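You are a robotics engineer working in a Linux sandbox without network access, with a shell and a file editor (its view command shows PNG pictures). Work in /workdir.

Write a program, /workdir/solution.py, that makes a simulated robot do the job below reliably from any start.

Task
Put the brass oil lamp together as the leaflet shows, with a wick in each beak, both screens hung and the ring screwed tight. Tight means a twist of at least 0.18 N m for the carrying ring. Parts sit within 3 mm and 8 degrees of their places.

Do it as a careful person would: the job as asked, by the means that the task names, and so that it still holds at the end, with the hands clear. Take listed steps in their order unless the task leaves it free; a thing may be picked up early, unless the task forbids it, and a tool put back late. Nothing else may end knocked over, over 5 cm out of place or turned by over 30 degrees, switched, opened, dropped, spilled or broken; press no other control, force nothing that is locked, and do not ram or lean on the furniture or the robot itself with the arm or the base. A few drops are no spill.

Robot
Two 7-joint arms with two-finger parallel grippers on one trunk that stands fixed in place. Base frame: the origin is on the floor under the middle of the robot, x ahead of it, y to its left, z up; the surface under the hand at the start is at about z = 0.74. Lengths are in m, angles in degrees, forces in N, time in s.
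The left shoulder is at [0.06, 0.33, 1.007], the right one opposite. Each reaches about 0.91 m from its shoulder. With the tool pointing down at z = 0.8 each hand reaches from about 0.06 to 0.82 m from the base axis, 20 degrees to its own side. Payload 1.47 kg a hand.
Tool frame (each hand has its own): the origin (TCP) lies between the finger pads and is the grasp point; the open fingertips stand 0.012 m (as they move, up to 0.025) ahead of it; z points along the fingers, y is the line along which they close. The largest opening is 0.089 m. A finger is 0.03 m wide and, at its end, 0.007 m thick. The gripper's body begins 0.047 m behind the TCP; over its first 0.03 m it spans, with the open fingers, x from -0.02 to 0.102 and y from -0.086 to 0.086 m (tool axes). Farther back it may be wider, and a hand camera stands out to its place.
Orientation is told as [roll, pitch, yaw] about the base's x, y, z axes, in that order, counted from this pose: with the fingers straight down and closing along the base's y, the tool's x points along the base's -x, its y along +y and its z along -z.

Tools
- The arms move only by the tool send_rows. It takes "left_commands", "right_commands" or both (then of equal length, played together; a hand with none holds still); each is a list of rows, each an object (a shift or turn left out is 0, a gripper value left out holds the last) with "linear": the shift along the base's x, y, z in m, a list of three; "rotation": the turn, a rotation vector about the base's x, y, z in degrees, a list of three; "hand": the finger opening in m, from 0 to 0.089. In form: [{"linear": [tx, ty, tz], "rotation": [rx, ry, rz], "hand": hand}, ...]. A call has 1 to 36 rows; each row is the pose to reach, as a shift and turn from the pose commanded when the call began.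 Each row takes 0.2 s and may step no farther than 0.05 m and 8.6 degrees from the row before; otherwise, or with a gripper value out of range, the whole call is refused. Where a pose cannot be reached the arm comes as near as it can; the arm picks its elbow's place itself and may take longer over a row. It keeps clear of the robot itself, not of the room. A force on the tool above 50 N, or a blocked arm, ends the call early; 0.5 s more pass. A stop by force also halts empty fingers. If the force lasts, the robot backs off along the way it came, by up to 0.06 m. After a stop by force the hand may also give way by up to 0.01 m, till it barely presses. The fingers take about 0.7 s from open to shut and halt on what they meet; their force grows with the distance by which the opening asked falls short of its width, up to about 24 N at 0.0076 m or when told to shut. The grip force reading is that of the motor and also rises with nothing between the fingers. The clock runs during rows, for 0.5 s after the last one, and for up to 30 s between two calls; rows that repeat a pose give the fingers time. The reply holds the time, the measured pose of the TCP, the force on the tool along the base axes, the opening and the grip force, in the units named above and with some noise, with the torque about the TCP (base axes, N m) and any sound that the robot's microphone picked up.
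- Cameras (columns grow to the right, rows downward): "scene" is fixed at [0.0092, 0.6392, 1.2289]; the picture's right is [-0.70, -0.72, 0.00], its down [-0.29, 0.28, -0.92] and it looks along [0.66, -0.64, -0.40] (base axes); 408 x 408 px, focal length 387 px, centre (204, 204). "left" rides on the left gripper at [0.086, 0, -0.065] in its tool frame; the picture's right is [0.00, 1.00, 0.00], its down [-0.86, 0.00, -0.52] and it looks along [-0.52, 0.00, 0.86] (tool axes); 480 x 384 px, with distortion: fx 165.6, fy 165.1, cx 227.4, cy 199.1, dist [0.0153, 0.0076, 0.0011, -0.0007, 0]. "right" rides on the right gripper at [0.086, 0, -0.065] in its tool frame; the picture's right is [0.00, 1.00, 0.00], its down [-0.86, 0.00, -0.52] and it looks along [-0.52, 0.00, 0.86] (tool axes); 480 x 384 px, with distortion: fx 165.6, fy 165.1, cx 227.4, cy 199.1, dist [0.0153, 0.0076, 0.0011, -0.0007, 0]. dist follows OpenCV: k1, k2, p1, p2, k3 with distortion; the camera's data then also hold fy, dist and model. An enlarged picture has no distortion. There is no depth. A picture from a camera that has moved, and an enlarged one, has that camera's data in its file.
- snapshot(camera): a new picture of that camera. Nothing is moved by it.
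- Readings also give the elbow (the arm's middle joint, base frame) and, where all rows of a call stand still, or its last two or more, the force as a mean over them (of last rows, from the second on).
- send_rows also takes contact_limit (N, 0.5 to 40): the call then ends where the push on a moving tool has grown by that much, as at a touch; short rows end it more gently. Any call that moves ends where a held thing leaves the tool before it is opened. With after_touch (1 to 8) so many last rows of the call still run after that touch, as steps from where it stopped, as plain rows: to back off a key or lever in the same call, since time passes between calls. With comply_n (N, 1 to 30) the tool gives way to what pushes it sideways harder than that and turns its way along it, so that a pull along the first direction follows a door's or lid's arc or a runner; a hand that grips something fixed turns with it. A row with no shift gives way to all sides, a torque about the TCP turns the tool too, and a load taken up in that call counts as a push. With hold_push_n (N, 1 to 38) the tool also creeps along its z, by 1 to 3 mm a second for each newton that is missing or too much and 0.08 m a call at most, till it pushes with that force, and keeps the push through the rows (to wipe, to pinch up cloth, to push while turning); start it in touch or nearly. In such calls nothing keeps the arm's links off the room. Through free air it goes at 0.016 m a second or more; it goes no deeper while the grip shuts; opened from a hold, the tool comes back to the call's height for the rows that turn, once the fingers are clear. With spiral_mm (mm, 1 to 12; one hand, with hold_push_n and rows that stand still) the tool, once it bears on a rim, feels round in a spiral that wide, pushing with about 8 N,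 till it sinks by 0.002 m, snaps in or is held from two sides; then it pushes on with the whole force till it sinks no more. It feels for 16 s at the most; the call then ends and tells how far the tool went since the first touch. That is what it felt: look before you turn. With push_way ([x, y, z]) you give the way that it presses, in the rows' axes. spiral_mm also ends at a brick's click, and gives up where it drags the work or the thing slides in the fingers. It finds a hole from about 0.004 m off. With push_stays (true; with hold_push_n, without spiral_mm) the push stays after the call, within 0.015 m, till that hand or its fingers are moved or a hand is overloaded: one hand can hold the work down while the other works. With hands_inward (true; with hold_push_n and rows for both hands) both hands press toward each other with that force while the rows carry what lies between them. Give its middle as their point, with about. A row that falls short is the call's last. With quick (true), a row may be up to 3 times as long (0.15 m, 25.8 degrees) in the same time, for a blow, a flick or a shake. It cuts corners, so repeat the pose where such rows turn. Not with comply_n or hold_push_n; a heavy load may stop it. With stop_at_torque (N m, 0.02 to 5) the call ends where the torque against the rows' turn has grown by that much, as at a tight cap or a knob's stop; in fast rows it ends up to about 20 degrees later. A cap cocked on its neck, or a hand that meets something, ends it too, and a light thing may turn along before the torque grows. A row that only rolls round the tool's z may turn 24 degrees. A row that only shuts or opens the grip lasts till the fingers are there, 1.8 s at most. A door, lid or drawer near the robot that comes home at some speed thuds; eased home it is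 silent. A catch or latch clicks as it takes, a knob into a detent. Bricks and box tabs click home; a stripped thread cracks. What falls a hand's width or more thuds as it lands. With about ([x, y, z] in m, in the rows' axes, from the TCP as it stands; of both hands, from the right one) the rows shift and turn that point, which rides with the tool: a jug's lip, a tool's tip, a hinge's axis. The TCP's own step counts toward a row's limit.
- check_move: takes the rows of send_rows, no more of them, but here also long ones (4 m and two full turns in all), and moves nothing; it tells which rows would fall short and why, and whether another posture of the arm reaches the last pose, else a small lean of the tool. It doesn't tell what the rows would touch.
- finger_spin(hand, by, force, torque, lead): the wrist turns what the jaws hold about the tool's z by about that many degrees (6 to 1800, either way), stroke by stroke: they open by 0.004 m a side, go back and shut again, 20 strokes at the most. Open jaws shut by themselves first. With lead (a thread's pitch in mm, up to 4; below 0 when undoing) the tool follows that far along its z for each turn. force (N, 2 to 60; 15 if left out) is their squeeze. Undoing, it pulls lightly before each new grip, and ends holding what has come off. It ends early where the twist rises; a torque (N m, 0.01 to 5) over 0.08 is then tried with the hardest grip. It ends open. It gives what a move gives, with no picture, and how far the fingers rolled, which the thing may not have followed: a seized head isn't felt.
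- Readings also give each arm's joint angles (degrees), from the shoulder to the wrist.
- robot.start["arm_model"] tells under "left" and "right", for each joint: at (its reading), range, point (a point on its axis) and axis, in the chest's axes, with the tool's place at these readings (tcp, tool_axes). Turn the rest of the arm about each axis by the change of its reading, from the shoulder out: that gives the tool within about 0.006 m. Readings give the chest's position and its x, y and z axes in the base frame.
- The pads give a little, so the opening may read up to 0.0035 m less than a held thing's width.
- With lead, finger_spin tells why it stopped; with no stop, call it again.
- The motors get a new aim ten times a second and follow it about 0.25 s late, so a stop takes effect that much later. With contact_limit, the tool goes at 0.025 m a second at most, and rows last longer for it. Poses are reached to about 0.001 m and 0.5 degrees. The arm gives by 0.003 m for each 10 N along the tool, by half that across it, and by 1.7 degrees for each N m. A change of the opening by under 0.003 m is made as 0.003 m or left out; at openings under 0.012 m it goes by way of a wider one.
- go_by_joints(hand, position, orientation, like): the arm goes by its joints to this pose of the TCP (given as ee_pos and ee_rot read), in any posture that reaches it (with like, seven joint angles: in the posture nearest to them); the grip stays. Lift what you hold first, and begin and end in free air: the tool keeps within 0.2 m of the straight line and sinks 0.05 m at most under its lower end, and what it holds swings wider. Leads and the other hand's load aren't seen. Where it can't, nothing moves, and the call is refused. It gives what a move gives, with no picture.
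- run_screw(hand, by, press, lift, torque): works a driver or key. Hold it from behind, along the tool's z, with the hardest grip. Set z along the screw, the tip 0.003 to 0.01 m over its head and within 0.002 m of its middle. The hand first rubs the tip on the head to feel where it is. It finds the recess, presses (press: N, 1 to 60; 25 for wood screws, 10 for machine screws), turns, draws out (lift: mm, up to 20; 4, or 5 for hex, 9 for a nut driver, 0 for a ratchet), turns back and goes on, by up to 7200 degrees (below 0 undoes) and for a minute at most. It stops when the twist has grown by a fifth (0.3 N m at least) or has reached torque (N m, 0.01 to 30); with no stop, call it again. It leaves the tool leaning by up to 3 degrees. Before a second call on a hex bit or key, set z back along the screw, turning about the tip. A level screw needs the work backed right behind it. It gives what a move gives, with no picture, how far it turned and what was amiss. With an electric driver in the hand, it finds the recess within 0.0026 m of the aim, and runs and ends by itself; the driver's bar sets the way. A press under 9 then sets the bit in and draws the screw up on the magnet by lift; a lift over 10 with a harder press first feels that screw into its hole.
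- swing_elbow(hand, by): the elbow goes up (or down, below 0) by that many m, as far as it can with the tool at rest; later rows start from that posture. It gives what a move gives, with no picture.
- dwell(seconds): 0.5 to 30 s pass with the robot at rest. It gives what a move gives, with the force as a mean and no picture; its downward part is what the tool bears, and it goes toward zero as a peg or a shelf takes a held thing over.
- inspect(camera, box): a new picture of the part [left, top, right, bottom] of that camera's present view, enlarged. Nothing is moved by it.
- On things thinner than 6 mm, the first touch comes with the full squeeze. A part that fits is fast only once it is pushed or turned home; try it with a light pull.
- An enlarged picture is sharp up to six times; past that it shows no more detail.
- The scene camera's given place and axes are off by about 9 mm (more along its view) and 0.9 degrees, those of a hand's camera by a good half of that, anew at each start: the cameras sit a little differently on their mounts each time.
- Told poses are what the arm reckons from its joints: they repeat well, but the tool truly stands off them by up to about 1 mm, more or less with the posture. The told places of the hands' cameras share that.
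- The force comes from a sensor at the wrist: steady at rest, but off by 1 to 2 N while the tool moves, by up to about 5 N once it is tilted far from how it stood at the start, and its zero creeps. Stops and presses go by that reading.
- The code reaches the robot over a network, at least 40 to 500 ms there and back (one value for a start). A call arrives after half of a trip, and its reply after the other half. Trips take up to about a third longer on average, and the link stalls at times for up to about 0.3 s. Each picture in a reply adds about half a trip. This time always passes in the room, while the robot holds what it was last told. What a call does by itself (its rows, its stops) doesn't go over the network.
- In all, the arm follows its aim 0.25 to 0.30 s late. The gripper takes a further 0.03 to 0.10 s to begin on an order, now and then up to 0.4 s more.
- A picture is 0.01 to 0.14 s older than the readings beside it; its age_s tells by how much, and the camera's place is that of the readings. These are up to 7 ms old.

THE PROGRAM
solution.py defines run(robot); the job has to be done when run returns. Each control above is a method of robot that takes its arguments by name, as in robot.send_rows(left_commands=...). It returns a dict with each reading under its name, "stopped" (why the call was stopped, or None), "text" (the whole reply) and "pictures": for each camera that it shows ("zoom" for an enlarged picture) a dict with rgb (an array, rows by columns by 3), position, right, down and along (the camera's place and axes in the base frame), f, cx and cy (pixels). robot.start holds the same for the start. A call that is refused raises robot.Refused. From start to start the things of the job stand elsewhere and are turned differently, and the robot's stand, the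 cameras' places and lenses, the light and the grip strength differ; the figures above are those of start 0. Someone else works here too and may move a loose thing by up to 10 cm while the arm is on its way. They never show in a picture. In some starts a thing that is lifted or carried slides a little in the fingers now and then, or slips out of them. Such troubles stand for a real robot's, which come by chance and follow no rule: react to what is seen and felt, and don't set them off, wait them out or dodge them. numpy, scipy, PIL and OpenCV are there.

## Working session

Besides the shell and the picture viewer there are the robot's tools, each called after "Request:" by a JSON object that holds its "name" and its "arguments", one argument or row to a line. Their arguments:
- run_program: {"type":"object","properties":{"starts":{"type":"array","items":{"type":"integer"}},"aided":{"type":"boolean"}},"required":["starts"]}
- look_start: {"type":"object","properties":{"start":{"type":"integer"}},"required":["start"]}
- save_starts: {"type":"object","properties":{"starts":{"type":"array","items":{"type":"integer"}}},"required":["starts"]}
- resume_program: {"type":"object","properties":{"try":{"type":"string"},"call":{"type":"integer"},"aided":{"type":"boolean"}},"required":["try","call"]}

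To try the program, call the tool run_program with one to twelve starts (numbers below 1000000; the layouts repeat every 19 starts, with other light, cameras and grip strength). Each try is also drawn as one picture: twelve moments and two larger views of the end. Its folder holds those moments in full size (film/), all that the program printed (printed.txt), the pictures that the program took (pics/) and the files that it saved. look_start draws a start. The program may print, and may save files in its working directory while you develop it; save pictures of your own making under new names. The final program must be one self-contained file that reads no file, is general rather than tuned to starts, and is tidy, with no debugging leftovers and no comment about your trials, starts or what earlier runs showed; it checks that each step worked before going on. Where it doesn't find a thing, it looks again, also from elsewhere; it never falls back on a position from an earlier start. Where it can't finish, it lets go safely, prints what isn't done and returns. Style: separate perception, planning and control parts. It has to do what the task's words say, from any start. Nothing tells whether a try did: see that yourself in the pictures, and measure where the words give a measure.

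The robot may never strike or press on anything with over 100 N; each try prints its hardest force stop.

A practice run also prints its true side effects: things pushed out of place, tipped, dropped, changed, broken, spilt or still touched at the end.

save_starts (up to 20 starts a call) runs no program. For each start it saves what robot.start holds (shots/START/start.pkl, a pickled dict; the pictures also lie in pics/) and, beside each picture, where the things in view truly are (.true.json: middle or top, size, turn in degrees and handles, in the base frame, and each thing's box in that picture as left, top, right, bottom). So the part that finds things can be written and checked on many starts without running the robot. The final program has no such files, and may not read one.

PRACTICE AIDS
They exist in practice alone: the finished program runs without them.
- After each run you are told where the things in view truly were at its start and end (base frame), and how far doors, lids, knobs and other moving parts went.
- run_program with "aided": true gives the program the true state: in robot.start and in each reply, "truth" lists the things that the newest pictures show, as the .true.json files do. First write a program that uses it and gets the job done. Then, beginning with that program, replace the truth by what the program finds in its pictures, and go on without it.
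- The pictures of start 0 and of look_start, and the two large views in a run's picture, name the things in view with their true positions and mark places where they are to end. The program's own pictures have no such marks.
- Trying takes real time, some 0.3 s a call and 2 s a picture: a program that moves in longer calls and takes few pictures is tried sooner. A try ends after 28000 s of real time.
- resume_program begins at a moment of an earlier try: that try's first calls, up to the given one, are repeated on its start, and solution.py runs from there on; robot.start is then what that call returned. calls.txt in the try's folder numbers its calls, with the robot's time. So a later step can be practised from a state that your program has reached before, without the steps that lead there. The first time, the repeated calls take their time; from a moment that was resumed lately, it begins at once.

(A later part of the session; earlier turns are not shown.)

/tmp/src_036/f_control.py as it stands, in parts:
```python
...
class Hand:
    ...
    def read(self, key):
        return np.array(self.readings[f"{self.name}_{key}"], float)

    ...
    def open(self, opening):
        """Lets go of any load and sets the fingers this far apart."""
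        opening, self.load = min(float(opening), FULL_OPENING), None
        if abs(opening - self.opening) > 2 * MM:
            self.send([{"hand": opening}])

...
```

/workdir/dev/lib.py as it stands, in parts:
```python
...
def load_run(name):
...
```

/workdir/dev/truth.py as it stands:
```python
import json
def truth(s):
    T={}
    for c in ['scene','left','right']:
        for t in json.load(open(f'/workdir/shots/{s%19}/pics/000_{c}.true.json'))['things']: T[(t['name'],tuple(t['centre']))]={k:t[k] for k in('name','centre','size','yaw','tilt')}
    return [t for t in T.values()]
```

```bash
cd /workdir; export OMP_NUM_THREADS=1 OPENBLAS_NUM_THREADS=1; sed -n 186,370p runs/036_start102/log.txt | grep -v zoom | cut -c1-190 | head -150
```

```text
SEATED oil font True d[-0.1  0.2 -0.3] r[-0.1  0.1  0.2] s0.98/220
MOUNT_NEXT wick holder
PICK <right grip [0] cost 0.0 at [ 544.8 -419.3  779.2] z[ 0. -0. -1.]> 
  143 t302 l joints  P[ 309.4  380.4 1110.7] F[0.1 0.  0.3] T[ 2.  2. -2.] g68.8 
  144 t303 l rows n=1 P[ 310.4  379.7 1110.4] F[ 0.2 -0.1  0. ] T[ 1.  2. -3.] g88.8 
  145 t304 r rows n=1 P[ 309.9 -379.8 1109.9] F[-0.1  0.2  0.2] T[-4. -2. -1.] g28.1 
  146 t307 r joints  P[ 545.  -419.   864.6] F[-0.1  0.2 -0.4] T[-3. -2.  0.] g28.1 
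CONFIRM wick holder True d[-1.1  1.4  0. ] r[-0.  -0.   3.1]
  148 t310 r rows n=12 contact_limit=4 P[ 543.6 -418.2  817.2] F[-0.1  0.3 -0.3] T[-5. -2.  0.] g28.1 
CONFIRM wick holder True d[-0.1 -0.   0. ] r[-0.  -0.  -0.1]
  150 t314 r rows n=12 contact_limit=4 P[ 543.2 -418.2  779.2] F[-0.1  0.1  0. ] T[-2. -3.  0.] g28.1 
  151 t315 r rows n=1 P[ 543.2 -418.2  779.3] F[-0.1  0.4  0.2] T[-7. -3.  0.] g12.0 
  152 t317 r rows n=9 P[ 543.5 -417.9  864.4] F[-0.4  0.2 -0.2] T[-3. -7. -1.] g12.0 
PUT_ON <right grip [] cost 0.0 at [539.6  39.2 915.7] z[ 0. -0. -1.]> 
  153 t320 r joints  P[540.1  38.5 980.1] F[ 0.   0.3 -0.4] T[-5.  0.  0.] g12.0 
LOCATE#25 holder d[-0.1  0.  -0.4] r[ 0.  0. -0.] s0.58/12 | foot [ 1.4 -0.1] | font 0.4 
  156 t324 r rows n=9 P[540.4  39.7 941.7] F[-0.1 -0.3 -0.7] T[ 5. -2.  0.] g12.0 
LOCATE#26 holder d[ 0.3 -0.   0.1] r[-0.  0.  0.] s1.00/10 | foot [-0.4 -0.3] | font 0.2 
  159 t327 r rows n=3 P[539.6  39.5 936. ] F[-0.5  0.2 -0.1] T[-3. -8.  0.] g12.0 
  160 t332 r rows n=27 contact_limit=4.5 P[540.5  39.4 913.8] F[0.3 0.7 0.8] T[-5. -4.  1.] g12.0 STOP stopped in row 25 (right hand): the force on the tool changed by as much as was asked; 
  161 t333 r rows n=1 P[540.2  39.2 913.3] F[ 0.2  0.5 -0.3] T[-7.  2.  1.] g27.6 
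  162 t335 r rows n=6 P[540.3  39.  981.3] F[-0.2  0.  -0.1] T[ 1. -4. -1.] g27.6 
LAMP#27 | foot [0.3 0. ] | font -0.1 
SEATED wick holder True d[-0.2 -0.1 -0.3] r[ 0.1 -0.2 -0.1] s0.87/15
MOUNT_NEXT wick holder
PICK <left grip [0] cost 0.0 at [ 370.9 -255.6  779.2] z[-0.  0. -1.]> 
  165 t341 r joints  P[ 309.6 -379.5 1109.9] F[-0.7  0.5  0.3] T[ -7. -11.  -2.] g27.6 
  166 t342 r rows n=1 P[ 310.  -379.6 1110.1] F[-0.1  0.3  0. ] T[-3. -3. -1.] g88.8 
  167 t344 l rows n=1 P[ 309.9  380.1 1110.5] F[ 0.2 -0.2  0.1] T[ 3.  3. -2.] g27.6 
  168 t345 l joints  P[ 507.6  152.2 1070. ] F[ 0.2 -0.4  0.6] T[ 6.  2. -3.] g27.6 
  169 t348 l joints  P[ 372.  -254.6  864.9] F[-0.1 -0.2  0.2] T[ 3. -1. -3.] g27.6 
CONFIRM wick holder True d[-0.9  0.7 -0. ] r[ 0.  -0.  -0.3]
  171 t352 l rows n=12 contact_limit=4 P[ 369.3 -255.8  817.3] F[0.  0.  0.4] T[ 0.  1. -2.] g27.6 
CONFIRM wick holder True d[0.2 0.  0. ] r[ 0.  -0.  -1.4]
  173 t356 l rows n=12 contact_limit=4 P[ 370.2 -255.1  778.4] F[ 0.1 -0.1  0.3] T[ 2.  2. -2.] g27.6 
  174 t357 l rows n=1 P[ 370.3 -255.2  778.9] F[ 0.1 -0.2  1.2] T[ 2. -3. -3.] g12.0 
  175 t360 l rows n=9 P[ 369.4 -254.5  864.2] F[ 0.  -0.1  0.1] T[ 1.  1. -3.] g12.0 
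PUT_ON <left grip [] cost 0.0 at [532.3 -31.1 915.3] z[-0. -0. -1.]> 
  176 t361 l joints  P[ 448.7 -177.5  912.2] F[0.2 0.1 0.3] T[-1.  4. -3.] g12.0 
TEST drop wick holder on the way [ 448.7 -177.5  912.2]
  177 t362 l rows n=1 P[ 448.5 -178.1  912.3] F[ 0.  -0.1  0.2] T[ 1.  0. -3.] g19.6 
     >> heard: thud, thud
MISHAP in put_on the wick holder slipped out of the fingers
MISHAP in mount_next the wick holder slipped out of the fingers
TAKE_STOCK 
  178 t367 l joints  P[ 449.3  248.2 1064.2] F[ 0.  -0.2  0.3] T[ 4.  0. -2.] g19.6 
  179 t368 l rows n=1 P[ 449.3  248.1 1064.3] F[0.1 0.  0.4] T[ 1.  1. -2.] g88.8 
  182 t372 l joints  P[ 575.6  193.9 1077.5] F[0.  0.1 0.4] T[-1.  1. -2.] g88.8 
  185 t376 l joints  P[ 695.7  231.  1053.2] F[-0.1 -0.1  0.2] T[ 2. -1. -3.] g88.8 
  188 t379 l joints  P[ 557.   277.7 1063.3] F[-0.1 -0.2  0.5] T[ 3. -1. -2.] g88.8 
  191 t383 l joints  P[ 310.6  379.6 1110.5] F[ 0.  -0.3  0.4] T[ 5.  2. -2.] g88.8 
  192 t389 r joints  P[ 448.9 -232.7 1062.2] F[-0.3  0.4  0.4] T[-5. -6. -1.] g88.8 
  195 t391 r joints  P[ 576.2 -179.  1075.3] F[-0.2  0.2  0.3] T[-3. -4. -1.] g88.8 
  198 t396 r joints  P[ 696.  -215.3 1050.3] F[-0.4  0.8  0.1] T[-11.  -5.  -2.] g88.8 
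  201 t398 r joints  P[ 556.2 -261.6 1061. ] F[-0.4  0.6  0.1] T[-7. -7.  1.] g88.8 
  204 t403 r joints  P[ 432.8 -269.6  886.1] F[-0.3  0.3 -0.2] T[-3. -5. -1.] g88.8 
  206 t407 r joints  P[ 435.5 -239.   849.7] F[-0.3  0.  -0.2] T[-1. -5.  0.] g88.8 
  207 t411 r joints  P[ 473.2 -211.2  903.2] F[-0.4  0.4  0. ] T[-6. -7.  1.] g88.8 
  209 t413 r joints  P[ 444.1 -188.   853.2] F[-0.2  0.1 -0.1] T[-2. -4.  0.] g88.8 
  210 t414 r joints  P[ 431.3 -153.2  886.3] F[-0.1  0.4 -0.3] T[-6. -3. -1.] g88.8 
  212 t418 r joints dq [ 5.4  0.1 -5.6 -0.2  1.   0.3 -0.7] P[ 518.4 -202.7  896.5] F[-0.3  0.5  0. ] T[-8. -5.  0.] g88.8 
REST#40 wick holder n4 [ 473.7 -210.5  747.3] t97 m0.96 [([0.473, -0.211, 0.747], 97)]
   rivals [(False, np.float64(0.96), 97), (True, np.float64(0.97), 97)]
STOCK missing [] holder[ 473.7 -210.5  747. ]t97
MOUNT_NEXT wick holder
PICK <right grip [0] cost 0.0 at [ 661.2 -417.3  779.2] z[ 0. -0. -1.]> 
  214 t426 r rows n=1 P[ 518.2 -202.4  896.4] F[-0.4  0.5 -0.1] T[-7. -6.  0.] g28.1 
  215 t428 r joints  P[ 661.7 -416.3  864.4] F[-0.1  0.1 -0.1] T[-1. -2.  0.] g28.1 
CONFIRM wick holder True d[-1.4  1.2  0. ] r[-0.  -0.   3.4]
  217 t432 r rows n=12 contact_limit=4 P[ 659.2 -416.8  817.1] F[-0.5  0.3 -0.4] T[-4. -8.  0.] g28.1 
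CONFIRM wick holder True d[-0.3  0.1  0. ] r[ 0.  -0.  -0.1]
  219 t436 r rows n=12 contact_limit=4 P[ 659.9 -416.3  779.4] F[-0.5  0.1 -0.6] T[-1. -9.  0.] g28.1 
  220 t437 r rows n=1 P[ 659.9 -416.3  779.7] F[-0.5  0.2 -0.4] T[-3. -9.  0.] g12.0 
  221 t440 r rows n=9 P[ 659.4 -416.   864.3] F[-0.1  0.  -1. ] T[ 1. -2. -1.] g12.0 
PUT_ON <right grip [] cost 0.0 at [461.5 -20.9 916.1] z[ 0.  0. -1.]> 
  222 t442 r joints  P[462.5 -21.6 980.6] F[-0.3  0.  -0.3] T[ 1. -5. -1.] g12.0 
LOCATE#43 holder d[ 0.9 -0.  -0.4] r[-0.  0.  0.] s0.95/22 | foot [ 1.5 -0.1] | font 0.0 
  225 t446 r rows n=9 P[461.3 -20.7 942.2] F[-0.3  0.3 -0.2] T[-4. -5.  1.] g12.0 
LOCATE#44 holder d[0. 0. 0.] r[-0.  0. -0.] s0.50/4 | foot [ 0.3 -0.2] | font 0.3 
  228 t449 r rows n=3 P[463.1 -22.5 936.1] F[-0.7  0.  -0.4] T[  0. -11.   0.] g12.0 
  229 t454 r rows n=27 contact_limit=4.5 P[462.6 -22.4 914.7] F[-0.3  0.3  1.1] T[-5. -4.  0.] g11.5 STOP stopped in row 23 (right hand): the force on the tool changed by as much as was aske
  230 t456 r rows n=1 P[462.6 -22.4 914.7] F[-0.2  0.4  0.1] T[-6. -4.  0.] g27.1 
  231 t458 r rows n=6 P[462.7 -22.1 980.5] F[-0.3  0.  -1.1] T[ 0. -4. -1.] g27.6 
LAMP#45 | foot [-0.   0.4] | font 1.0 
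SEATED wick holder True d[ 0.   0.  -0.2] r[ 0.1 -0.1  0.1] s1.00/6
MOUNT_NEXT wick holder
PICK <right grip [6] cost 0.3 at [ 486.7 -208.9  767. ] z[ 0.  0. -1.]> 
  234 t461 r joints  P[485.9 -82.5 940.1] F[-0.4 -0.3 -0.6] T[ 3. -7.  1.] g27.6 
  235 t463 r joints dq [ 8.9  0.1 -8.8 -0.1  0.9  0.2 -0.9] P[ 486.8 -207.8  852.1] F[-0.2  0.5  0. ] T[-7. -5.  1.] g27.6 
CONFIRM wick holder True d[-0.5 -0.2  0. ] r[ 0.  -0.  -0.3]
  237 t467 r rows n=11 contact_limit=4 P[ 486.4 -209.3  805.1] F[-0.6  0.4 -0.2] T[ -6. -10.   0.] g27.1 
CONFIRM wick holder True d[-0.4 -0.1  0. ] r[-0.  0. -0.]
  239 t470 r rows n=12 contact_limit=4 P[ 485.5 -210.4  767. ] F[-0.1  0.5 -0.5] T[-8. -3.  0.] g27.6 
  240 t472 r rows n=1 P[ 485.6 -210.4  767.2] F[ 0.   0.4 -0.3] T[-7. -3.  0.] g11.5 
  241 t474 r rows n=9 P[ 485.7 -209.1  852.3] F[ 0.   0.1 -0.5] T[-2. -1.  0.] g11.5 
PUT_ON <right grip [] cost 0.6 at [543.1 -48.8 903.6] z[-0.4  0.9  0.1]> 
  242 t478 r joints  P[ 455.5  -52.6 1020.9] F[-1.2  1.4 -0.3] T[-9. -9.  0.] g11.5 
  243 t480 r joints  P[543.5 -48.8 969.2] F[-1.9  2.5  0.5] T[ -3.  -1. -10.] g11.5 
LOCATE#48 holder d[-0.1  0.5  0.2] r[ 0.  0. -0.] s0.94/18 | foot [ 0.1 -0.4] | font 0.2 
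  246 t483 r rows n=9 P[542.2 -49.7 928.6] F[-1.6  2.5  0.3] T[-1.  0. -6.] g11.5 
LOCATE#49 holder d[ 0.6  0.2 -0.1] r[ 0. -0. -0.] s0.99/9 | foot [ 0.1 -0.5] | font -0.2 
  249 t485 r rows n=2 P[543.2 -49.7 923.9] F[-1.4  2.9  0.9] T[-6. -4. -2.] g11.5 
  250 t490 r rows n=27 contact_limit=4.5 P[543.2 -49.5 901.7] F[-1.5  2.8  1.5] T[-1.  0. -5.] g11.5 STOP stopped in row 23 (right hand): the force on the tool changed by as much as was aske
  251 t492 r rows n=1 P[543.1 -49.5 901.7] F[-1.6  2.9  0.6] T[ 0. -1. -4.] g27.6 
  252 t494 r rows n=6 P[542.6 -49.7 968.5] F[-1.7  3.   0. ] T[ 9.  4. -5.] g27.6 
LAMP#50 | foot [-0.6 -0.2] | font 0.4 
SEATED wick holder True d[-0.1 -0.  -0.2] r[-0.   0.2  0. ] s0.95/8
MOUNT_NEXT wick holder
PICK <right grip [0] cost 1.0 at [ 356.9 -350.   779.2] z[-0.  0. -1.]> 
  255 t497 r joints  P[ 439.9 -107.7 1019.9] F[-1.2  1.9 -0.3] T[-12.  -8.   3.] g27.6 
  256 t499 r joints  P[ 356.9 -350.   864.3] F[ 0.   0.1 -0.3] T[ 0. -1.  0.] g27.6 
CONFIRM wick holder True d[-0.2  1.1  0. ] r[ 0.  -0.   2.1]
  258 t503 r rows n=12 contact_limit=4 P[ 357.2 -348.8  817.5] F[-0.4  0.4 -0.6] T[-6. -6.  0.] g27.6 
CONFIRM wick holder True d[-0.2  0.1  0. ] r[ 0.  -0.   1.1]
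  260 t506 r rows n=12 contact_limit=4 P[ 355.9 -348.9  779.7] F[ 0.   0.3 -0.1] T[-3.  0.  1.] g27.6 
  261 t507 r rows n=1 P[ 355.9 -348.9  779.7] F[0.1 0.2 0. ] T[-2.  2.  0.] g11.5 
  262 t510 r rows n=9 P[ 355.9 -348.7  863.7] F[-0.4  0.2 -0.7] T[-2. -7.  0.] g11.5 
PUT_ON <right grip [] cost 0.0 at [470.6  46.6 916.1] z[-0.  0. -1.]> 
  263 t513 r joints  P[ 470.7   46.6 1019.6] F[ 0.1 -0.3  0.1] T[ 5. -2.  0.] g11.5 
  264 t514 r joints  P[470.9  47.2 981.7] F[-0.8  0.6 -0.9] T[ -8. -11.   0.] g11.5 
LOCATE#53 holder d[-0.4  0.4 -0.1] r[-0.  0.  0.] s0.92/16 | foot [0.3 1.2] | font 0.3 
  267 t517 r rows n=10 P[470.1  47.3 940.6] F[-0.3  0.5 -0.3] T[-7. -5.  1.] g11.5 
LOCATE#54 holder d[0. 0. 0.] r[0. 0. 0.] s0.00/0 | foot [ 0.3 -0. ] | font -0.1 
  270 t520 r rows n=2 P[470.5  47.7 936.8] F[-0.6  0.5 -0.5] T[ -7. -11.   0.] g11.5 
  271 t525 r rows n=27 contact_limit=4.5 P[471.  48. 914.] F[-0.3  0.3  0.5] T[-6. -5.  0.] g11.5 STOP stopped in row 25 (right hand): the force on the tool changed by as much as was asked; 
  272 t526 r rows n=1 P[471.   48.  913.8] F[-0.4  0.4 -0.3] T[-6. -5.  0.] g27.6 
  273 t528 r rows n=6 P[470.2  48.2 981.7] F[-0.2  0.5 -0.3] T[-7. -5. -1.] g27.6 
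LAMP#55 | foot [ 0.2 -0.8] | font -1.0 
SEATED wick holder None d[0. 0. 0.] r[0. 0. 0.] s0.00/0
MOUNT_NEXT cover
PICK <left grip [0] cost 0.7 at [765.4 344.1 780.8] z[-0. -0. -1.]> 
```

```bash
cd /workdir; export OMP_NUM_THREADS=1 OPENBLAS_NUM_THREADS=1; cat > /tmp/a.py <<'E'
exec(open('/workdir/dev/lib.py').read())
d,view,cams=load_run('036_start102')
last=None
for n,e in d['views'].items():
    tr=[(tuple(t['centre']),t.get('tilt')) for t in (e['truth'] or []) if t['name']=='wick holder' and t['centre'][2]>.8]
    if tr and tr!=last: print(n,e['hand'],tr)
    last=tr or last
E
python3 /tmp/a.py | head -60
```

```text
154 right [((0.54, 0.039, 0.958), 0)]
157 right [((0.541, 0.04, 0.919), 0)]
163 right [((0.54, 0.039, 0.893), 0)]
223 right [((0.462, -0.021, 0.958), 0), ((0.54, 0.039, 0.893), 0)]
226 right [((0.461, -0.02, 0.92), 0), ((0.54, 0.039, 0.893), 0)]
227 left [((0.461, -0.021, 0.919), 0), ((0.54, 0.039, 0.893), 0)]
232 right [((0.463, -0.022, 0.893), 0), ((0.541, 0.041, 0.893), 0)]
244 right [((0.534, -0.029, 0.959), 1), ((0.463, -0.022, 0.893), 0), ((0.541, 0.041, 0.893), 0)]
247 right [((0.533, -0.03, 0.919), 1), ((0.463, -0.022, 0.893), 0), ((0.541, 0.041, 0.893), 0)]
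253 right [((0.533, -0.029, 0.893), 0), ((0.463, -0.022, 0.893), 0), ((0.539, 0.042, 0.893), 0)]
265 right [((0.533, -0.029, 0.893), 0), ((0.463, -0.022, 0.893), 0), ((0.539, 0.042, 0.893), 0), ((0.47, 0.048, 0.959), 0)]
268 right [((0.533, -0.029, 0.893), 0), ((0.463, -0.022, 0.893), 0), ((0.539, 0.042, 0.893), 0), ((0.47, 0.048, 0.918), 0)]
274 right [((0.533, -0.03, 0.893), 0), ((0.463, -0.022, 0.893), 0), ((0.541, 0.04, 0.893), 0), ((0.471, 0.048, 0.893), 0)]
460 left [((0.53, -0.03, 0.893), 0), ((0.461, -0.015, 0.893), 0), ((0.524, 0.013, 0.828), 97), ((0.475, 0.054, 0.893), 0)]
```

```bash
cd /workdir; sed -n 369,615p runs/036_start102/log.txt | grep -v zoom | cut -c1-170 | head -210
```

```text
MOUNT_NEXT cover
PICK <left grip [0] cost 0.7 at [765.4 344.1 780.8] z[-0. -0. -1.]> 
  276 t532 r joints  P[ 473.1 -178.5 1142.8] F[-0.1 -0.3 -0.9] T[ 5. -3.  0.] g27.6 
  277 t535 r joints  P[ 310.3 -379.9 1110.2] F[-0.3  0.5  0. ] T[-6. -5. -2.] g27.6 
  278 t536 r rows n=1 P[ 310.2 -379.9 1110.3] F[-0.3  0.5  0.1] T[-7. -5. -2.] g88.8 
  279 t537 l rows n=1 P[ 310.7  379.7 1110.2] F[0.  0.  0.5] T[ 2.  2. -4.] g36.7 
  280 t539 l joints  P[ 567.5  420.5 1094.2] F[0.2 0.4 0.6] T[-5.  4. -5.] g36.7 
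  281 t542 l joints  P[765.3 344.7 866.5] F[-0.1 -0.2  0.5] T[ 3. -1. -4.] g36.7 
CONFIRM cover True d[ 1.5 -0.1 -0. ] r[ 0. -0. -1.]
  283 t546 l rows n=12 contact_limit=4 P[766.2 344.  818.3] F[0.  0.2 0.8] T[-3.  1. -3.] g36.7 
CONFIRM cover True d[ 0.2  0.2 -0. ] r[ 0.  -0.  -2.1]
  285 t550 l rows n=12 contact_limit=4 P[768.2 343.3 780.8] F[0.  0.2 0.7] T[-2.  1. -3.] g36.7 
  286 t551 l rows n=1 P[768.2 343.3 780.7] F[-0.1  0.1  0.8] T[ 0.  2. -3.] g20.8 
  287 t554 l rows n=9 P[766.5 344.1 865.4] F[ 0.1 -0.1  0.1] T[ 2.  2. -4.] g20.8 
PUT_ON <left grip [] cost 0.0 at [503.9   8.2 928.7] z[ 0.  0. -1.]> 
  288 t556 l joints  P[ 624.3   83.7 1018.8] F[-0.1  0.1 -0.1] T[-1.  0. -4.] g20.8 
  289 t558 l joints  P[ 504.6    8.3 1014.7] F[ 0.   0.1 -0.1] T[ 0.  0. -4.] g20.8 
LOCATE#58 cover d[0.1 0.6 0.7] r[-0.  -0.1  0. ] s0.82/124 | foot [-2.9  0.4] | font -0.1 
  292 t561 l rows n=4 P[ 501.1    9.2 1004.9] F[-0.1  0.1  0.1] T[-1.  0. -3.] g20.8 
LOCATE#59 cover d[ 0.3  0.3 -0.3] r[-0.  -0.1 -0. ] s0.87/123 | foot [ 0.3 -0.6] | font -0.4 
  295 t563 l rows n=3 P[501.3   9.1 998.9] F[ 0.  -0.1  0.1] T[ 2.  1. -3.] g20.8 
  296 t571 l rows n=36 contact_limit=4.5 P[501.8   9.3 928.6] F[-1.   0.9  3.4] T[ 2. -1. -4.] g20.8 
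  297 t572 l rows n=6 contact_limit=4.5 P[501.6   9.4 928.6] F[-0.3  0.1  1.3] T[ 7. -1. -4.] g20.8 STOP stopped in row 2 (left hand): the force on the tool changed by as
  298 t573 l rows n=1 P[500.9   8.7 928.5] F[-0.1  0.1  0.6] T[-1. -1. -4.] g36.4 
  299 t576 l rows n=7 P[ 500.7    8.6 1014.8] F[ 0.1 -0.1  0.6] T[ 2.  2. -4.] g36.4 
LAMP#60 | foot [0.  0.5] | font 0.3 
SEATED cover True d[-0.1 -0.  -0.5] r[0.  0.3 0.4] s0.98/52
MOUNT_NEXT screen arm
PICK <right grip [0] cost 0.0 at [ 605.5 -323.6  768.8] z[-0. -0. -1.]> 
  302 t580 l joints  P[ 309.7  379.8 1109.7] F[0.  0.  0.6] T[ 3.  1. -3.] g36.4 
  303 t582 l rows n=1 P[ 310.3  380.5 1109.8] F[-0.1  0.2  0.5] T[-1.  0. -4.] g88.8 
  304 t583 r rows n=1 P[ 310.2 -379.9 1110.4] F[-0.3  0.6 -0.4] T[-6. -7. -3.] g36.4 
  305 t585 r joints  P[ 606.2 -323.1  853.4] F[-0.6  0.2 -0.2] T[ -2. -11.   0.] g36.4 
CONFIRM screen arm True d[-0.8  0.7  0. ] r[-0.   0.   0.1]
  307 t589 r rows n=12 contact_limit=4 P[ 603.7 -323.8  807.3] F[ 0.1  0.3 -0.3] T[-4.  1.  1.] g36.4 
CONFIRM screen arm True d[0.4 0.1 0. ] r[ 0.  0. -0.]
  309 t592 r rows n=13 contact_limit=4 P[ 605.4 -322.1  768.9] F[-0.4  0.6 -0.6] T[-8. -7.  1.] g36.4 
  310 t594 r rows n=1 P[ 605.5 -322.2  769.2] F[-0.4  0.3 -0.4] T[-6. -7.  1.] g20.8 
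  311 t596 r rows n=9 P[ 604.7 -322.8  853. ] F[-0.2  0.5 -2. ] T[-9. -2.  0.] g20.8 
PUT_ON <right grip [] cost 0.0 at [500.8   9.1 943.2] z[ 0. -0. -1.]> 
  312 t599 r joints  P[ 565.1  -91.2 1019.8] F[-0.1  0.6 -0.9] T[-9. -3.  0.] g20.8 
  313 t600 r joints  P[ 500.5    9.4 1008.4] F[ 0.   0.7 -1.6] T[-9.  0.  0.] g20.8 
LOCATE#63 arm d[ 0.2 -0.4 -0.9] r[ 0.   0.1 -0.1] s0.84/141 | foot [ 1.6 -0.7] | font 0.2 
  316 t604 r rows n=5 P[502.7   7.9 991. ] F[-0.4  0.1 -1.1] T[-1. -6.  0.] g20.8 
LOCATE#64 arm d[-0.3  0.1  0. ] r[0. 0. 0.] s0.82/142 | foot [0.3 0.2] | font 0.1 
  319 t606 r rows n=2 P[502.    8.6 986.9] F[-0.5  0.3 -1.4] T[-5. -8.  1.] g20.8 
  320 t613 r rows n=36 contact_limit=4.5 P[502.    8.7 943.4] F[-0.3  0.5 -0.1] T[-8. -2.  1.] g20.8 STOP stopped in row 32 (right hand): the force on the tool changed by
  321 t614 r rows n=1 P[502.    8.6 943.4] F[-0.2  0.6 -0.5] T[-8. -3.  1.] g36.4 
  322 t616 r rows n=6 P[ 502.1    8.3 1008.7] F[-0.6  0.2 -0.3] T[-3. -9. -1.] g36.4 
LAMP#65 | foot [-0.2  0.3] | font -0.1 | arm -0.2 
SEATED screen arm True d[0.  0.1 0.8] r[ 0.8 -0.1 -0. ] s0.83/123
MOUNT_NEXT screen
PICK <right grip [4] cost 0.4 at [ 533.3 -157.5  769.5] z[ 0.2  0.2 -1. ]> 
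  325 t621 r joints  P[ 413.3  -83.9 1020.3] F[0.2 0.8 0.1] T[-10.  -1.   1.] g36.4 
  326 t623 r joints  P[ 533.4 -157.9  854.7] F[-0.3  0.6  0.2] T[-10.  -5.  -2.] g36.4 
  327 t624 r rows n=1 P[ 533.3 -157.6  854.6] F[-0.2  0.5 -0.1] T[-7. -3. -2.] g64.3 
CONFIRM screen True d[ 0.3 -0.1  0. ] r[ 0. -0.  2.]
  329 t627 r rows n=12 contact_limit=4 P[ 533.  -157.5  807.3] F[-0.4  0.5  0. ] T[-6. -7. -3.] g64.3 
CONFIRM screen True d[0.2 0.3 0. ] r[ 0.  -0.   0.4]
  331 t631 r rows n=12 contact_limit=4 P[ 534.4 -157.4  769.4] F[-0.1  0.6 -0.2] T[-7. -3. -2.] g64.3 
  332 t633 r rows n=1 P[ 534.4 -157.4  769.6] F[-0.1  0.7 -0.2] T[-7. -3. -2.] g48.4 
  333 t635 r rows n=9 P[ 533.4 -157.5  854.2] F[-0.1  0.3 -0.5] T[-4. -3. -2.] g48.4 
PUT_ON <right grip [] cost 0.2 at [564.  -67.7 922.6] z[-0.5  0.6 -0.6]> 
  334 t639 r joints  P[ 651.5 -226.2 1153.9] F[ 0.8  1.2 -0.6] T[-14.   8.  -6.] g48.4 
  335 t642 r joints  P[ 612.2 -105.8  996.6] F[-1.   0.7 -0.7] T[ -8. -15.  -3.] g48.4 
  336 t644 r joints  P[ 564.9  -67.9 1020.6] F[-1.7  0.9 -0.8] T[ -6. -16. -10.] g48.4 
  337 t645 r joints  P[563.9 -67.1 988. ] F[-1.6  1.2 -0.5] T[-11. -15.  -5.] g48.4 
LOCATE#68 screen d[0.1 0.2 1. ] r[ 0.   1.4 -0. ] s0.69/133 | foot [ 0.2 -0.3] | font 0.1 | arm 0.1 
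  340 t648 r rows n=8 P[564.6 -68.9 954.3] F[-1.4  1.1 -0.1] T[-15. -18.  -4.] g48.4 
LOCATE#69 screen d[0.4 0.7 0.6] r[ 0.   0.5 -0. ] s0.74/113 | foot [0.1 0.3] | font -0.1 | arm 0.0 
  343 t651 r rows n=2 P[564.7 -68.8 950. ] F[-1.4  1.3 -0.1] T[-15. -17.  -3.] g48.4 
  344 t657 r rows n=31 contact_limit=4.5 P[564.  -67.4 924.7] F[-3.1  3.3  1.3] T[ -8. -14.  -5.] g48.0 STOP stopped in row 26 (right hand): the force on the tool changed
  345 t658 r rows n=3 P[563.7 -68.8 928.3] F[-2.3  2.3 -0.2] T[-11. -15.  -5.] g48.0 
  346 t659 r rows n=1 P[564.3 -69.4 928.8] F[-1.6  1.2  0. ] T[-12. -18.  -6.] g64.0 
  347 t661 r rows n=5 P[564.5 -69.3 987.9] F[-1.5  1.2  0. ] T[-12. -16.  -5.] g64.0 
LAMP#70 | foot [0.3 0.1] | font 0.2 | arm -0.1 
SEATED screen True d[ 0.1 -1.   0.2] r[-1.   0.1  0.2] s0.97/114
MOUNT_NEXT screen
PICK <left grip [4] cost 0.2 at [380.6 -95.4 769.7] z[ 0.3  0.  -1. ]> 
  350 t667 r joints  P[ 500.9 -363.1 1137.4] F[-0.1  0.3 -0.3] T[-4. -1.  0.] g64.0 
  351 t669 r joints  P[ 309.5 -379.5 1110.3] F[ 0.1  0.8 -0.3] T[-9.  1. -1.] g64.0 
  352 t670 r rows n=1 P[ 309.8 -379.8 1110.2] F[-0.3  0.7 -0.3] T[-8. -4. -1.] g88.8 
  353 t671 l rows n=1 P[ 310.3  380.5 1109.8] F[-0.1  0.   0.7] T[ 4.  0. -4.] g64.0 
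  354 t675 l joints  P[ 446.7  224.4 1047.5] F[ 0.1 -0.1  0.6] T[ 2.  2. -5.] g64.0 
  355 t678 l joints dq [-5.3  0.2  5.5 -0.3 -0.9  0.5  0.4] P[380.7 -95.5 939.7] F[0.  0.1 0.6] T[-2.  3. -5.] g64.0 
  356 t679 l joints  P[380.2 -95.6 854.7] F[0.2 0.4 0.5] T[-4.  5. -6.] g64.0 
CONFIRM screen True d[-2.1  1.   0. ] r[-0.  -0.  -0.3]
  358 t682 l rows n=12 contact_limit=4 P[378.8 -93.9 807.4] F[0.  0.3 0.4] T[-4.  0. -6.] g64.0 
CONFIRM screen True d[-0.6  0.1  0. ] r[ 0.  -0.   0.2]
  360 t686 l rows n=12 contact_limit=4 P[378.2 -94.7 770.4] F[0.2 0.2 0.7] T[-1.  5. -5.] g64.0 
  361 t688 l rows n=1 P[378.1 -94.5 770.4] F[0.2 0.2 0.8] T[-2.  6. -5.] g48.0 
  362 t690 l rows n=9 P[377.8 -94.5 854.9] F[-0.1  0.   0.2] T[ 2.  0. -5.] g48.0 
PUT_ON <left grip [] cost 0.5 at [440.8  86.5 923. ] z[ 0.5 -0.6 -0.6]> 
  363 t693 l joints  P[ 396.2    3.2 1019.9] F[0.3 0.1 0.2] T[ 6.  5. -7.] g48.0 
  364 t695 l joints  P[441.2  86.8 987.2] F[0.4 0.  0. ] T[ 4.  6. -8.] g48.0 
LOCATE#73 screen d[-2.2  1.2  0.8] r[ 0.  -0.3 -0. ] s0.60/128 | foot [-2.2  0.3] | font -0.1 | arm 0.3 
  367 t698 l rows n=7 P[439.3  86.1 961. ] F[ 0.3  0.1 -0.1] T[ 3.  4. -7.] g48.0 
LOCATE#74 screen d[-0.7  0.5  0.2] r[-0.  -0.1  0. ] s0.64/110 | foot [-0.3  0.4] | font -0.0 | arm 0.3 
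  370 t701 l rows n=3 P[439.6  87.5 955. ] F[0.5 0.2 0. ] T[ 2.  6. -9.] g48.0 
  371 t707 l rows n=34 contact_limit=4.5 P[439.9  86.9 927.6] F[ 1.  -0.2  1.6] T[ -2.   4. -10.] g48.0 STOP stopped in row 28 (left hand): the force on the tool changed 
  372 t708 l rows n=3 P[440.2  87.9 931.8] F[0.5 0.1 0. ] T[  0.   4. -10.] g48.0 
  373 t709 l rows n=1 P[439.9  87.6 931. ] F[0.4 0.3 0.3] T[  1.   4. -10.] g64.0 
  374 t711 l rows n=5 P[439.7  87.6 989. ] F[0.5 0.4 0.5] T[  1.   6. -11.] g64.0 
LAMP#75 | foot [0.1 0. ] | font 0.0 | arm -0.1 
SEATED screen True d[-0.4  0.9  0.3] r[0.1 0.7 0. ] s0.90/126
MOUNT_NEXT carrying ring
PICK <right grip [3] cost 0.0 at [ 599.2 -398.7  765.2] z[-0.  0. -1.]> 
  377 t719 l joints  P[ 310.   380.2 1109.7] F[ 0.3 -0.1  0.4] T[ 4.  4. -7.] g64.0 
  378 t720 l rows n=1 P[ 310.1  380.1 1109.7] F[0.3 0.  0.4] T[ 2.  4. -7.] g88.8 
  379 t722 r rows n=1 P[ 309.7 -379.9 1110.2] F[-0.8  0.5 -0.2] T[ -5. -12.  -2.] g56.9 
  380 t726 r joints  P[ 599.1 -398.8  850.3] F[-0.2  0.6  0.2] T[-8. -3.  1.] g56.9 
CONFIRM carrying ring True d[0.1 0.3 0. ] r[-0.   0.   0.1]
  382 t729 r rows n=11 contact_limit=4 P[ 599.5 -398.6  803.4] F[-0.5  0.2 -0.2] T[-3. -7.  1.] g56.9 
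CONFIRM carrying ring True d[-0.3 -0.6  0. ] r[-0.  0.  0.]
  384 t733 r rows n=12 contact_limit=4 P[ 599.  -399.   766.2] F[-0.1  0.2 -0.1] T[-1. -2.  2.] g56.9 
  385 t735 r rows n=1 P[ 599.  -399.   766.2] F[-0.3  0.2 -0.1] T[-1. -6.  1.] g40.8 
  386 t737 r rows n=9 P[ 598.9 -398.2  849.7] F[-0.5 -0.1 -1. ] T[ 1. -8.  0.] g40.8 
PASS_OVER right 
  387 t741 r joints  P[ 481.5 -288.3  859.8] F[-1.7  0.8 -1. ] T[ -6. -21. -10.] g40.8 
  388 t744 r joints  P[ 446.4 -135.3  913.6] F[-0.6  3.2 -1. ] T[ 10.   1. -15.] g40.8 
  389 t745 l rows n=1 P[ 310.1  380.1 1109.7] F[0.2 0.3 0.4] T[-2.  2. -6.] g22.1 
  390 t748 l joints  P[ 452.3  224.6 1093.3] F[ 0.3 -0.1  0.2] T[ 3.  4. -5.] g22.1 
  391 t750 l joints dq [-9.   0.1  9.5 -0.2 -1.1  0.5  1. ] P[ 416.5 -102.3 1034.8] F[0.2 0.2 0.5] T[-1.  5. -6.] g22.1 
  394 t753 l rows n=4 P[ 429.1 -108.   989.8] F[0.5 0.2 0.5] T[-1.  9. -6.] g22.1 
  395 t757 l rows n=14 contact_limit=4 P[ 439.3 -112.6  951.6] F[0.3 0.1 0.6] T[ 1.  6. -6.] g22.1 
  396 t758 l rows n=1 P[ 439.5 -112.5  951.8] F[0.5 0.2 0.8] T[3. 8. 4.] g7.2 
  397 t759 r rows n=1 P[ 446.  -135.4  913.2] F[-0.8  2.8  0.6] T[ -2.   2. -18.] g48.4 
  398 t761 r rows n=6 P[ 433.5 -219.1  905.9] F[-0.9  2.9  0.5] T[ -2.   3. -20.] g48.4 
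  399 t764 r joints  P[ 309.9 -380.3 1110.8] F[-0.7  1.2  0. ] T[-16. -10.  -4.] g48.4 
  400 t765 r rows n=1 P[ 310.1 -380.1 1110.5] F[-0.5  1.  -0.2] T[-12.  -8.  -3.] g88.3 
PUT_ON <left grip [] cost 0.0 at [ 500.7    9.5 1002.2] z[-0.  0. -1.]> 
  401 t769 l joints  P[ 500.7    9.3 1067.4] F[ 0.1 -0.3 -0.1] T[ 7.  0. -4.] g6.7 
LOCATE#78 ring d[ 1.7 -1.   0.7] r[ 0.  -0.1  0. ] s0.68/187 | foot [-0.1 -0.7] | font -0.1 | arm -0.2 
  404 t772 l rows n=9 P[ 501.5    8.6 1030. ] F[0.3 0.  0.1] T[ 1.  5. -5.] g6.7 
LOCATE#79 ring d[-0.1 -0.1 -0.3] r[0.1 0.1 0. ] s0.82/152 | foot [ 0.  -0.3] | font 0.3 | arm 0.2 
  407 t775 l rows n=3 P[ 501.4    8.8 1025. ] F[0.2 0.  0. ] T[ 2.  3. -4.] g6.7 
  408 t778 l rows n=28 contact_limit=4.5 P[ 502.     9.2 1013.8] F[0.2 0.1 0.1] T[ 6.  4. -5.] g6.7 STOP stopped in row 12 (left hand): the force on the tool changed by a
  409 t781 l rows n=2 hold_push_n=5 spiral_mm=2.5 push_way=[0, 0, -1] P[ 501.4   10.2 1006.2] F[0.  0.5 0.6] T[-3.  7. -4.] g6.7 STOP stopped in row 2 (left hand): it san
SCREW_DOWN left 
  410 t786 l rows n=23 hold_push_n=3 stop_at_torque=0.12 P[ 501.8    9.8 1005.8] F[ 2.5 -2.2  2.3] T[ 6.  8. -3.] g6.7 
  411 t788 l rows n=1 P[ 501.6    9.9 1005.4] F[0.3 0.  0.5] T[ 1.  3. -5.] g58.0 
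  412 t791 l rows n=9 P[ 501.2   10.2 1004.7] F[ 0.1 -0.1  0.5] T[ 1.  2. -5.] g58.0 
  413 t792 l rows n=1 P[ 501.2    8.6 1002.6] F[ 0.2 -0.1  0.4] T[ 2.  3. -5.] g58.0 
  414 t793 l rows n=1 P[ 502.2    8.8 1002.5] F[ 2.6 -0.4  0.6] T[-2.  2. -4.] g6.7 
  415 t800 l rows n=23 hold_push_n=3 stop_at_torque=0.12 P[ 501.1   11.  1002.1] F[-2.8  3.4  2.6] T[20.  9. -2.] g6.7 
  416 t802 l rows n=1 P[ 500.8   10.8 1001.7] F[ 0.2 -0.1  0.5] T[ 4.  3. -4.] g58.0 
  417 t804 l rows n=9 P[ 502.4    8.6 1001.3] F[ 0.2 -0.1  0.4] T[ 3.  1. -4.] g58.0 
  418 t805 l rows n=1 P[ 501.1    8.1 1003.6] F[-0.1  0.1  0.7] T[ 0. -3. -4.] g58.0 
  419 t806 l rows n=1 P[ 501.5    9.9 1002.3] F[1.5 2.1 0.6] T[ 1. -4. -5.] g6.7 
  420 t812 l rows n=23 hold_push_n=3 stop_at_torque=0.12 P[ 501.4    9.9 1001.8] F[0.3 4.4 2.4] T[ 4.  3. -1.] g6.7 
  421 t814 l rows n=1 P[ 501.6    9.6 1001.8] F[ 0.  -0.2  0.4] T[ 5. -1. -5.] g58.0 
  422 t817 l rows n=9 P[ 500.7    8.7 1000.6] F[0.1 0.  0.4] T[ 1.  1. -4.] g58.0 
  423 t818 l rows n=1 P[ 502.9    8.7 1002.6] F[0.1 0.1 0.5] T[ 2.  1. -4.] g58.0 
  424 t819 l rows n=1 P[ 502.4    8.5 1002.4] F[-0.8 -0.2  0.4] T[ 0.  2. -3.] g6.7 
  425 t825 l rows n=23 hold_push_n=3 stop_at_torque=0.12 P[ 500.8   11.1 1001.9] F[-4.1  2.6  2.6] T[24. 10. -3.] g6.7 
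  426 t826 l rows n=1 P[ 501.1   11.5 1001.8] F[ 0.1 -0.2  0.6] T[ 4.  1. -5.] g57.6 
  427 t829 l rows n=9 P[ 502.     8.5 1001.6] F[ 0.  -0.2  0.6] T[ 4. -2. -5.] g57.6 
  428 t830 l rows n=1 P[ 502.4    8.9 1002.4] F[ 0.1 -0.3  0.5] T[ 5.  1. -4.] g57.6 
  429 t831 l rows n=1 P[ 502.3    8.9 1002.5] F[ 0.4 -0.1  0.7] T[ 0.  1. -3.] g6.7 
  430 t837 l rows n=23 hold_push_n=3 stop_at_torque=0.12 P[ 501.4   10.2 1002.1] F[-3.7  2.9  2.5] T[ 1.  1. -1.] g6.7 
  431 t839 l rows n=1 P[ 501.9    9.9 1001.7] F[0.  0.1 0.5] T[ 1.  0. -4.] g58.3 
  432 t841 l rows n=9 P[ 502.4    9.5 1002. ] F[ 0.4 -0.5  0.9] T[ 7.  4. -3.] g58.3 
  433 t842 l rows n=1 P[ 501.2    7.5 1002.1] F[0.1 0.  0.6] T[ 3.  1. -4.] g58.3 
  434 t844 l rows n=1 P[ 502.6    8.5 1002.6] F[2.3 0.9 0.6] T[ 3. -3. -4.] g6.7 
  435 t849 l rows n=23 hold_push_n=3 stop_at_torque=0.12 P[ 501.1    9.9 1002.3] F[-1.4  4.9  2.7] T[-4.  0. -1.] g6.7 
  436 t851 l rows n=1 P[ 500.9   10.4 1002. ] F[0.3 0.  0.6] T[ 2.  4. -5.] g58.3 
  437 t854 l rows n=9 P[ 501.6    8.5 1002. ] F[ 0.2 -0.1  0.5] T[ 3.  3. -6.] g58.3 
  438 t854 l rows n=1 P[ 501.3    8.4 1003.1] F[ 0.  -0.2  0.6] T[ 5.  0. -5.] g58.3 
  439 t856 l rows n=1 P[ 502.5    8.9 1002.8] F[3.  0.4 0.3] T[ 2.  2. -6.] g6.7 
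  440 t862 l rows n=23 hold_push_n=3 stop_at_torque=0.12 P[ 501.3   10.4 1002.3] F[-1.1  4.6  2.8] T[19.  9. -2.] g6.7 
  441 t863 l rows n=1 P[ 501.6   10.5 1002. ] F[ 0.1 -0.2  0.6] T[ 6.  1. -4.] g57.1 
  442 t866 l rows n=9 P[ 501.2    8.7 1001.6] F[ 0.1 -0.2  0.4] T[ 4.  0. -3.] g57.1 
  443 t867 l rows n=1 P[ 501.8    8.  1003.2] F[ 0.2 -0.3  0.4] T[ 7.  3. -5.] g57.1 
  444 t868 l rows n=1 P[ 502.     8.9 1002.7] F[ 2.8 -0.7  0.5] T[ 9.  0. -6.] g6.7 
  445 t874 l rows n=23 hold_push_n=3 stop_at_torque=0.12 P[ 500.2   10.2 1001.9] F[-3.7  4.4  3.1] T[18. 16. -2.] g6.7 
     >> heard: thud
  446 t877 l rows n=1 P[ 499.8   10.8 1001. ] F[ 0.  -0.3  0.6] T[ 6. -1. -4.] g57.1 
  447 t879 l rows n=9 P[ 501.7    8.  1002. ] F[ 0.2 -0.3  0.4] T[ 5.  2. -5.] g57.1 
  448 t880 l rows n=1 P[ 501.6    8.9 1002.3] F[-0.2 -0.3  0.4] T[ 7. -3. -4.] g57.1 
  449 t882 l rows n=1 P[ 501.4    8.5 1002.4] F[-2.1 -1.3  0.4] T[ 7.  6. -5.] g6.7 
  450 t883 l rows n=23 hold_push_n=3 stop_at_torque=0.12 P[ 500.9    8.4 1002.3] F[-0.3  0.   0.5] T[  2.   5. -14.] g6.7 STOP stopped in row 3 (left hand): the torque gr
  451 t884 l rows n=1 P[ 501.     8.3 1002.3] F[ 0.3 -0.2  0.5] T[ 4.  4. -5.] g18.4 
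  452 t885 l rows n=1 P[ 500.9    8.3 1002.3] F[ 0.4 -0.2  0.3] T[ 6.  4. -6.] g6.7 
  453 t886 l rows n=1 P[ 500.6    8.2 1002.3] F[-0.4 -0.6  0.4] T[ 4.  4. 12.] g7.2 
  454 t887 l rows n=1 P[ 500.3    8.  1002.5] F[-2.7 -1.2  0.6] T[ 6.  2. 16.] g7.2 
  455 t888 l rows n=1 P[ 499.9    7.9 1002.4] F[-2.2 -0.7  0.9] T[ 4.  4. 18.] g7.2 
  456 t889 l rows n=1 P[ 499.4    8.1 1002.4] F[-2.9 -1.   0.8] T[ 4.  4. 22.] g7.2 
  457 t890 l rows n=1 P[ 501.6    9.8 1002.5] F[-2.4  1.2  0.7] T[13.  0. 25.] g7.2 
  458 t891 l rows n=1 P[ 501.4    8.6 1002.3] F[ 0.1 -0.2  0.5] T[ 6.  1. -5.] g22.3 
  459 t893 l rows n=6 P[ 501.1    8.7 1067.3] F[0.3 0.  0. ] T[ 2.  5. -4.] g22.3 
LAMP#80 | foot [-0.2  3.7] | font -5.4 | arm -5.5 
SEATED carrying ring True d[ 0.3  1.3 -1. ] r[-0.6  1.8  7. ] s0.87/241
LAST_LOOK 
  462 t896 l joints  P[ 309.4  379.8 1110.1] F[ 0.3 -0.1  0.4] T[ 6.  5. -5.] g22.3 
  463 t898 l rows n=1 P[ 309.3  379.8 1110. ] F[ 0.2 -0.2  0.3] T[ 5.  3. -4.] g88.8 
LAMP#81 | foot [ 2.4 -1.5] | font 0.7 | arm 0.7 
SEATED wick holder False d[-0.   0.  -0.1] r[ 0.  0. -0.] s0.12/8
SEATED wick holder True d[ 0.   0.  -0.1] r[ 0. -0. -0.] s0.67/7
SEATED wick holder True d[-0.1  0.  -0.2] r[-0.  -0.   0.1] s0.88/8
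SEATED wick holder True d[-0.1 -0.  -0.3] r[-0.   0.  -0.1] s0.57/7
SEATED screen True d[-0.3 -0.2 -0.4] r[ 0.1 -0.2  0.3] s0.74/62
SEATED screen True d[ 0.5 -0.1  0.4] r[0.3 0.3 1.2] s0.64/45
MISHAP in last_look the wick holder is not seen in its seat
```

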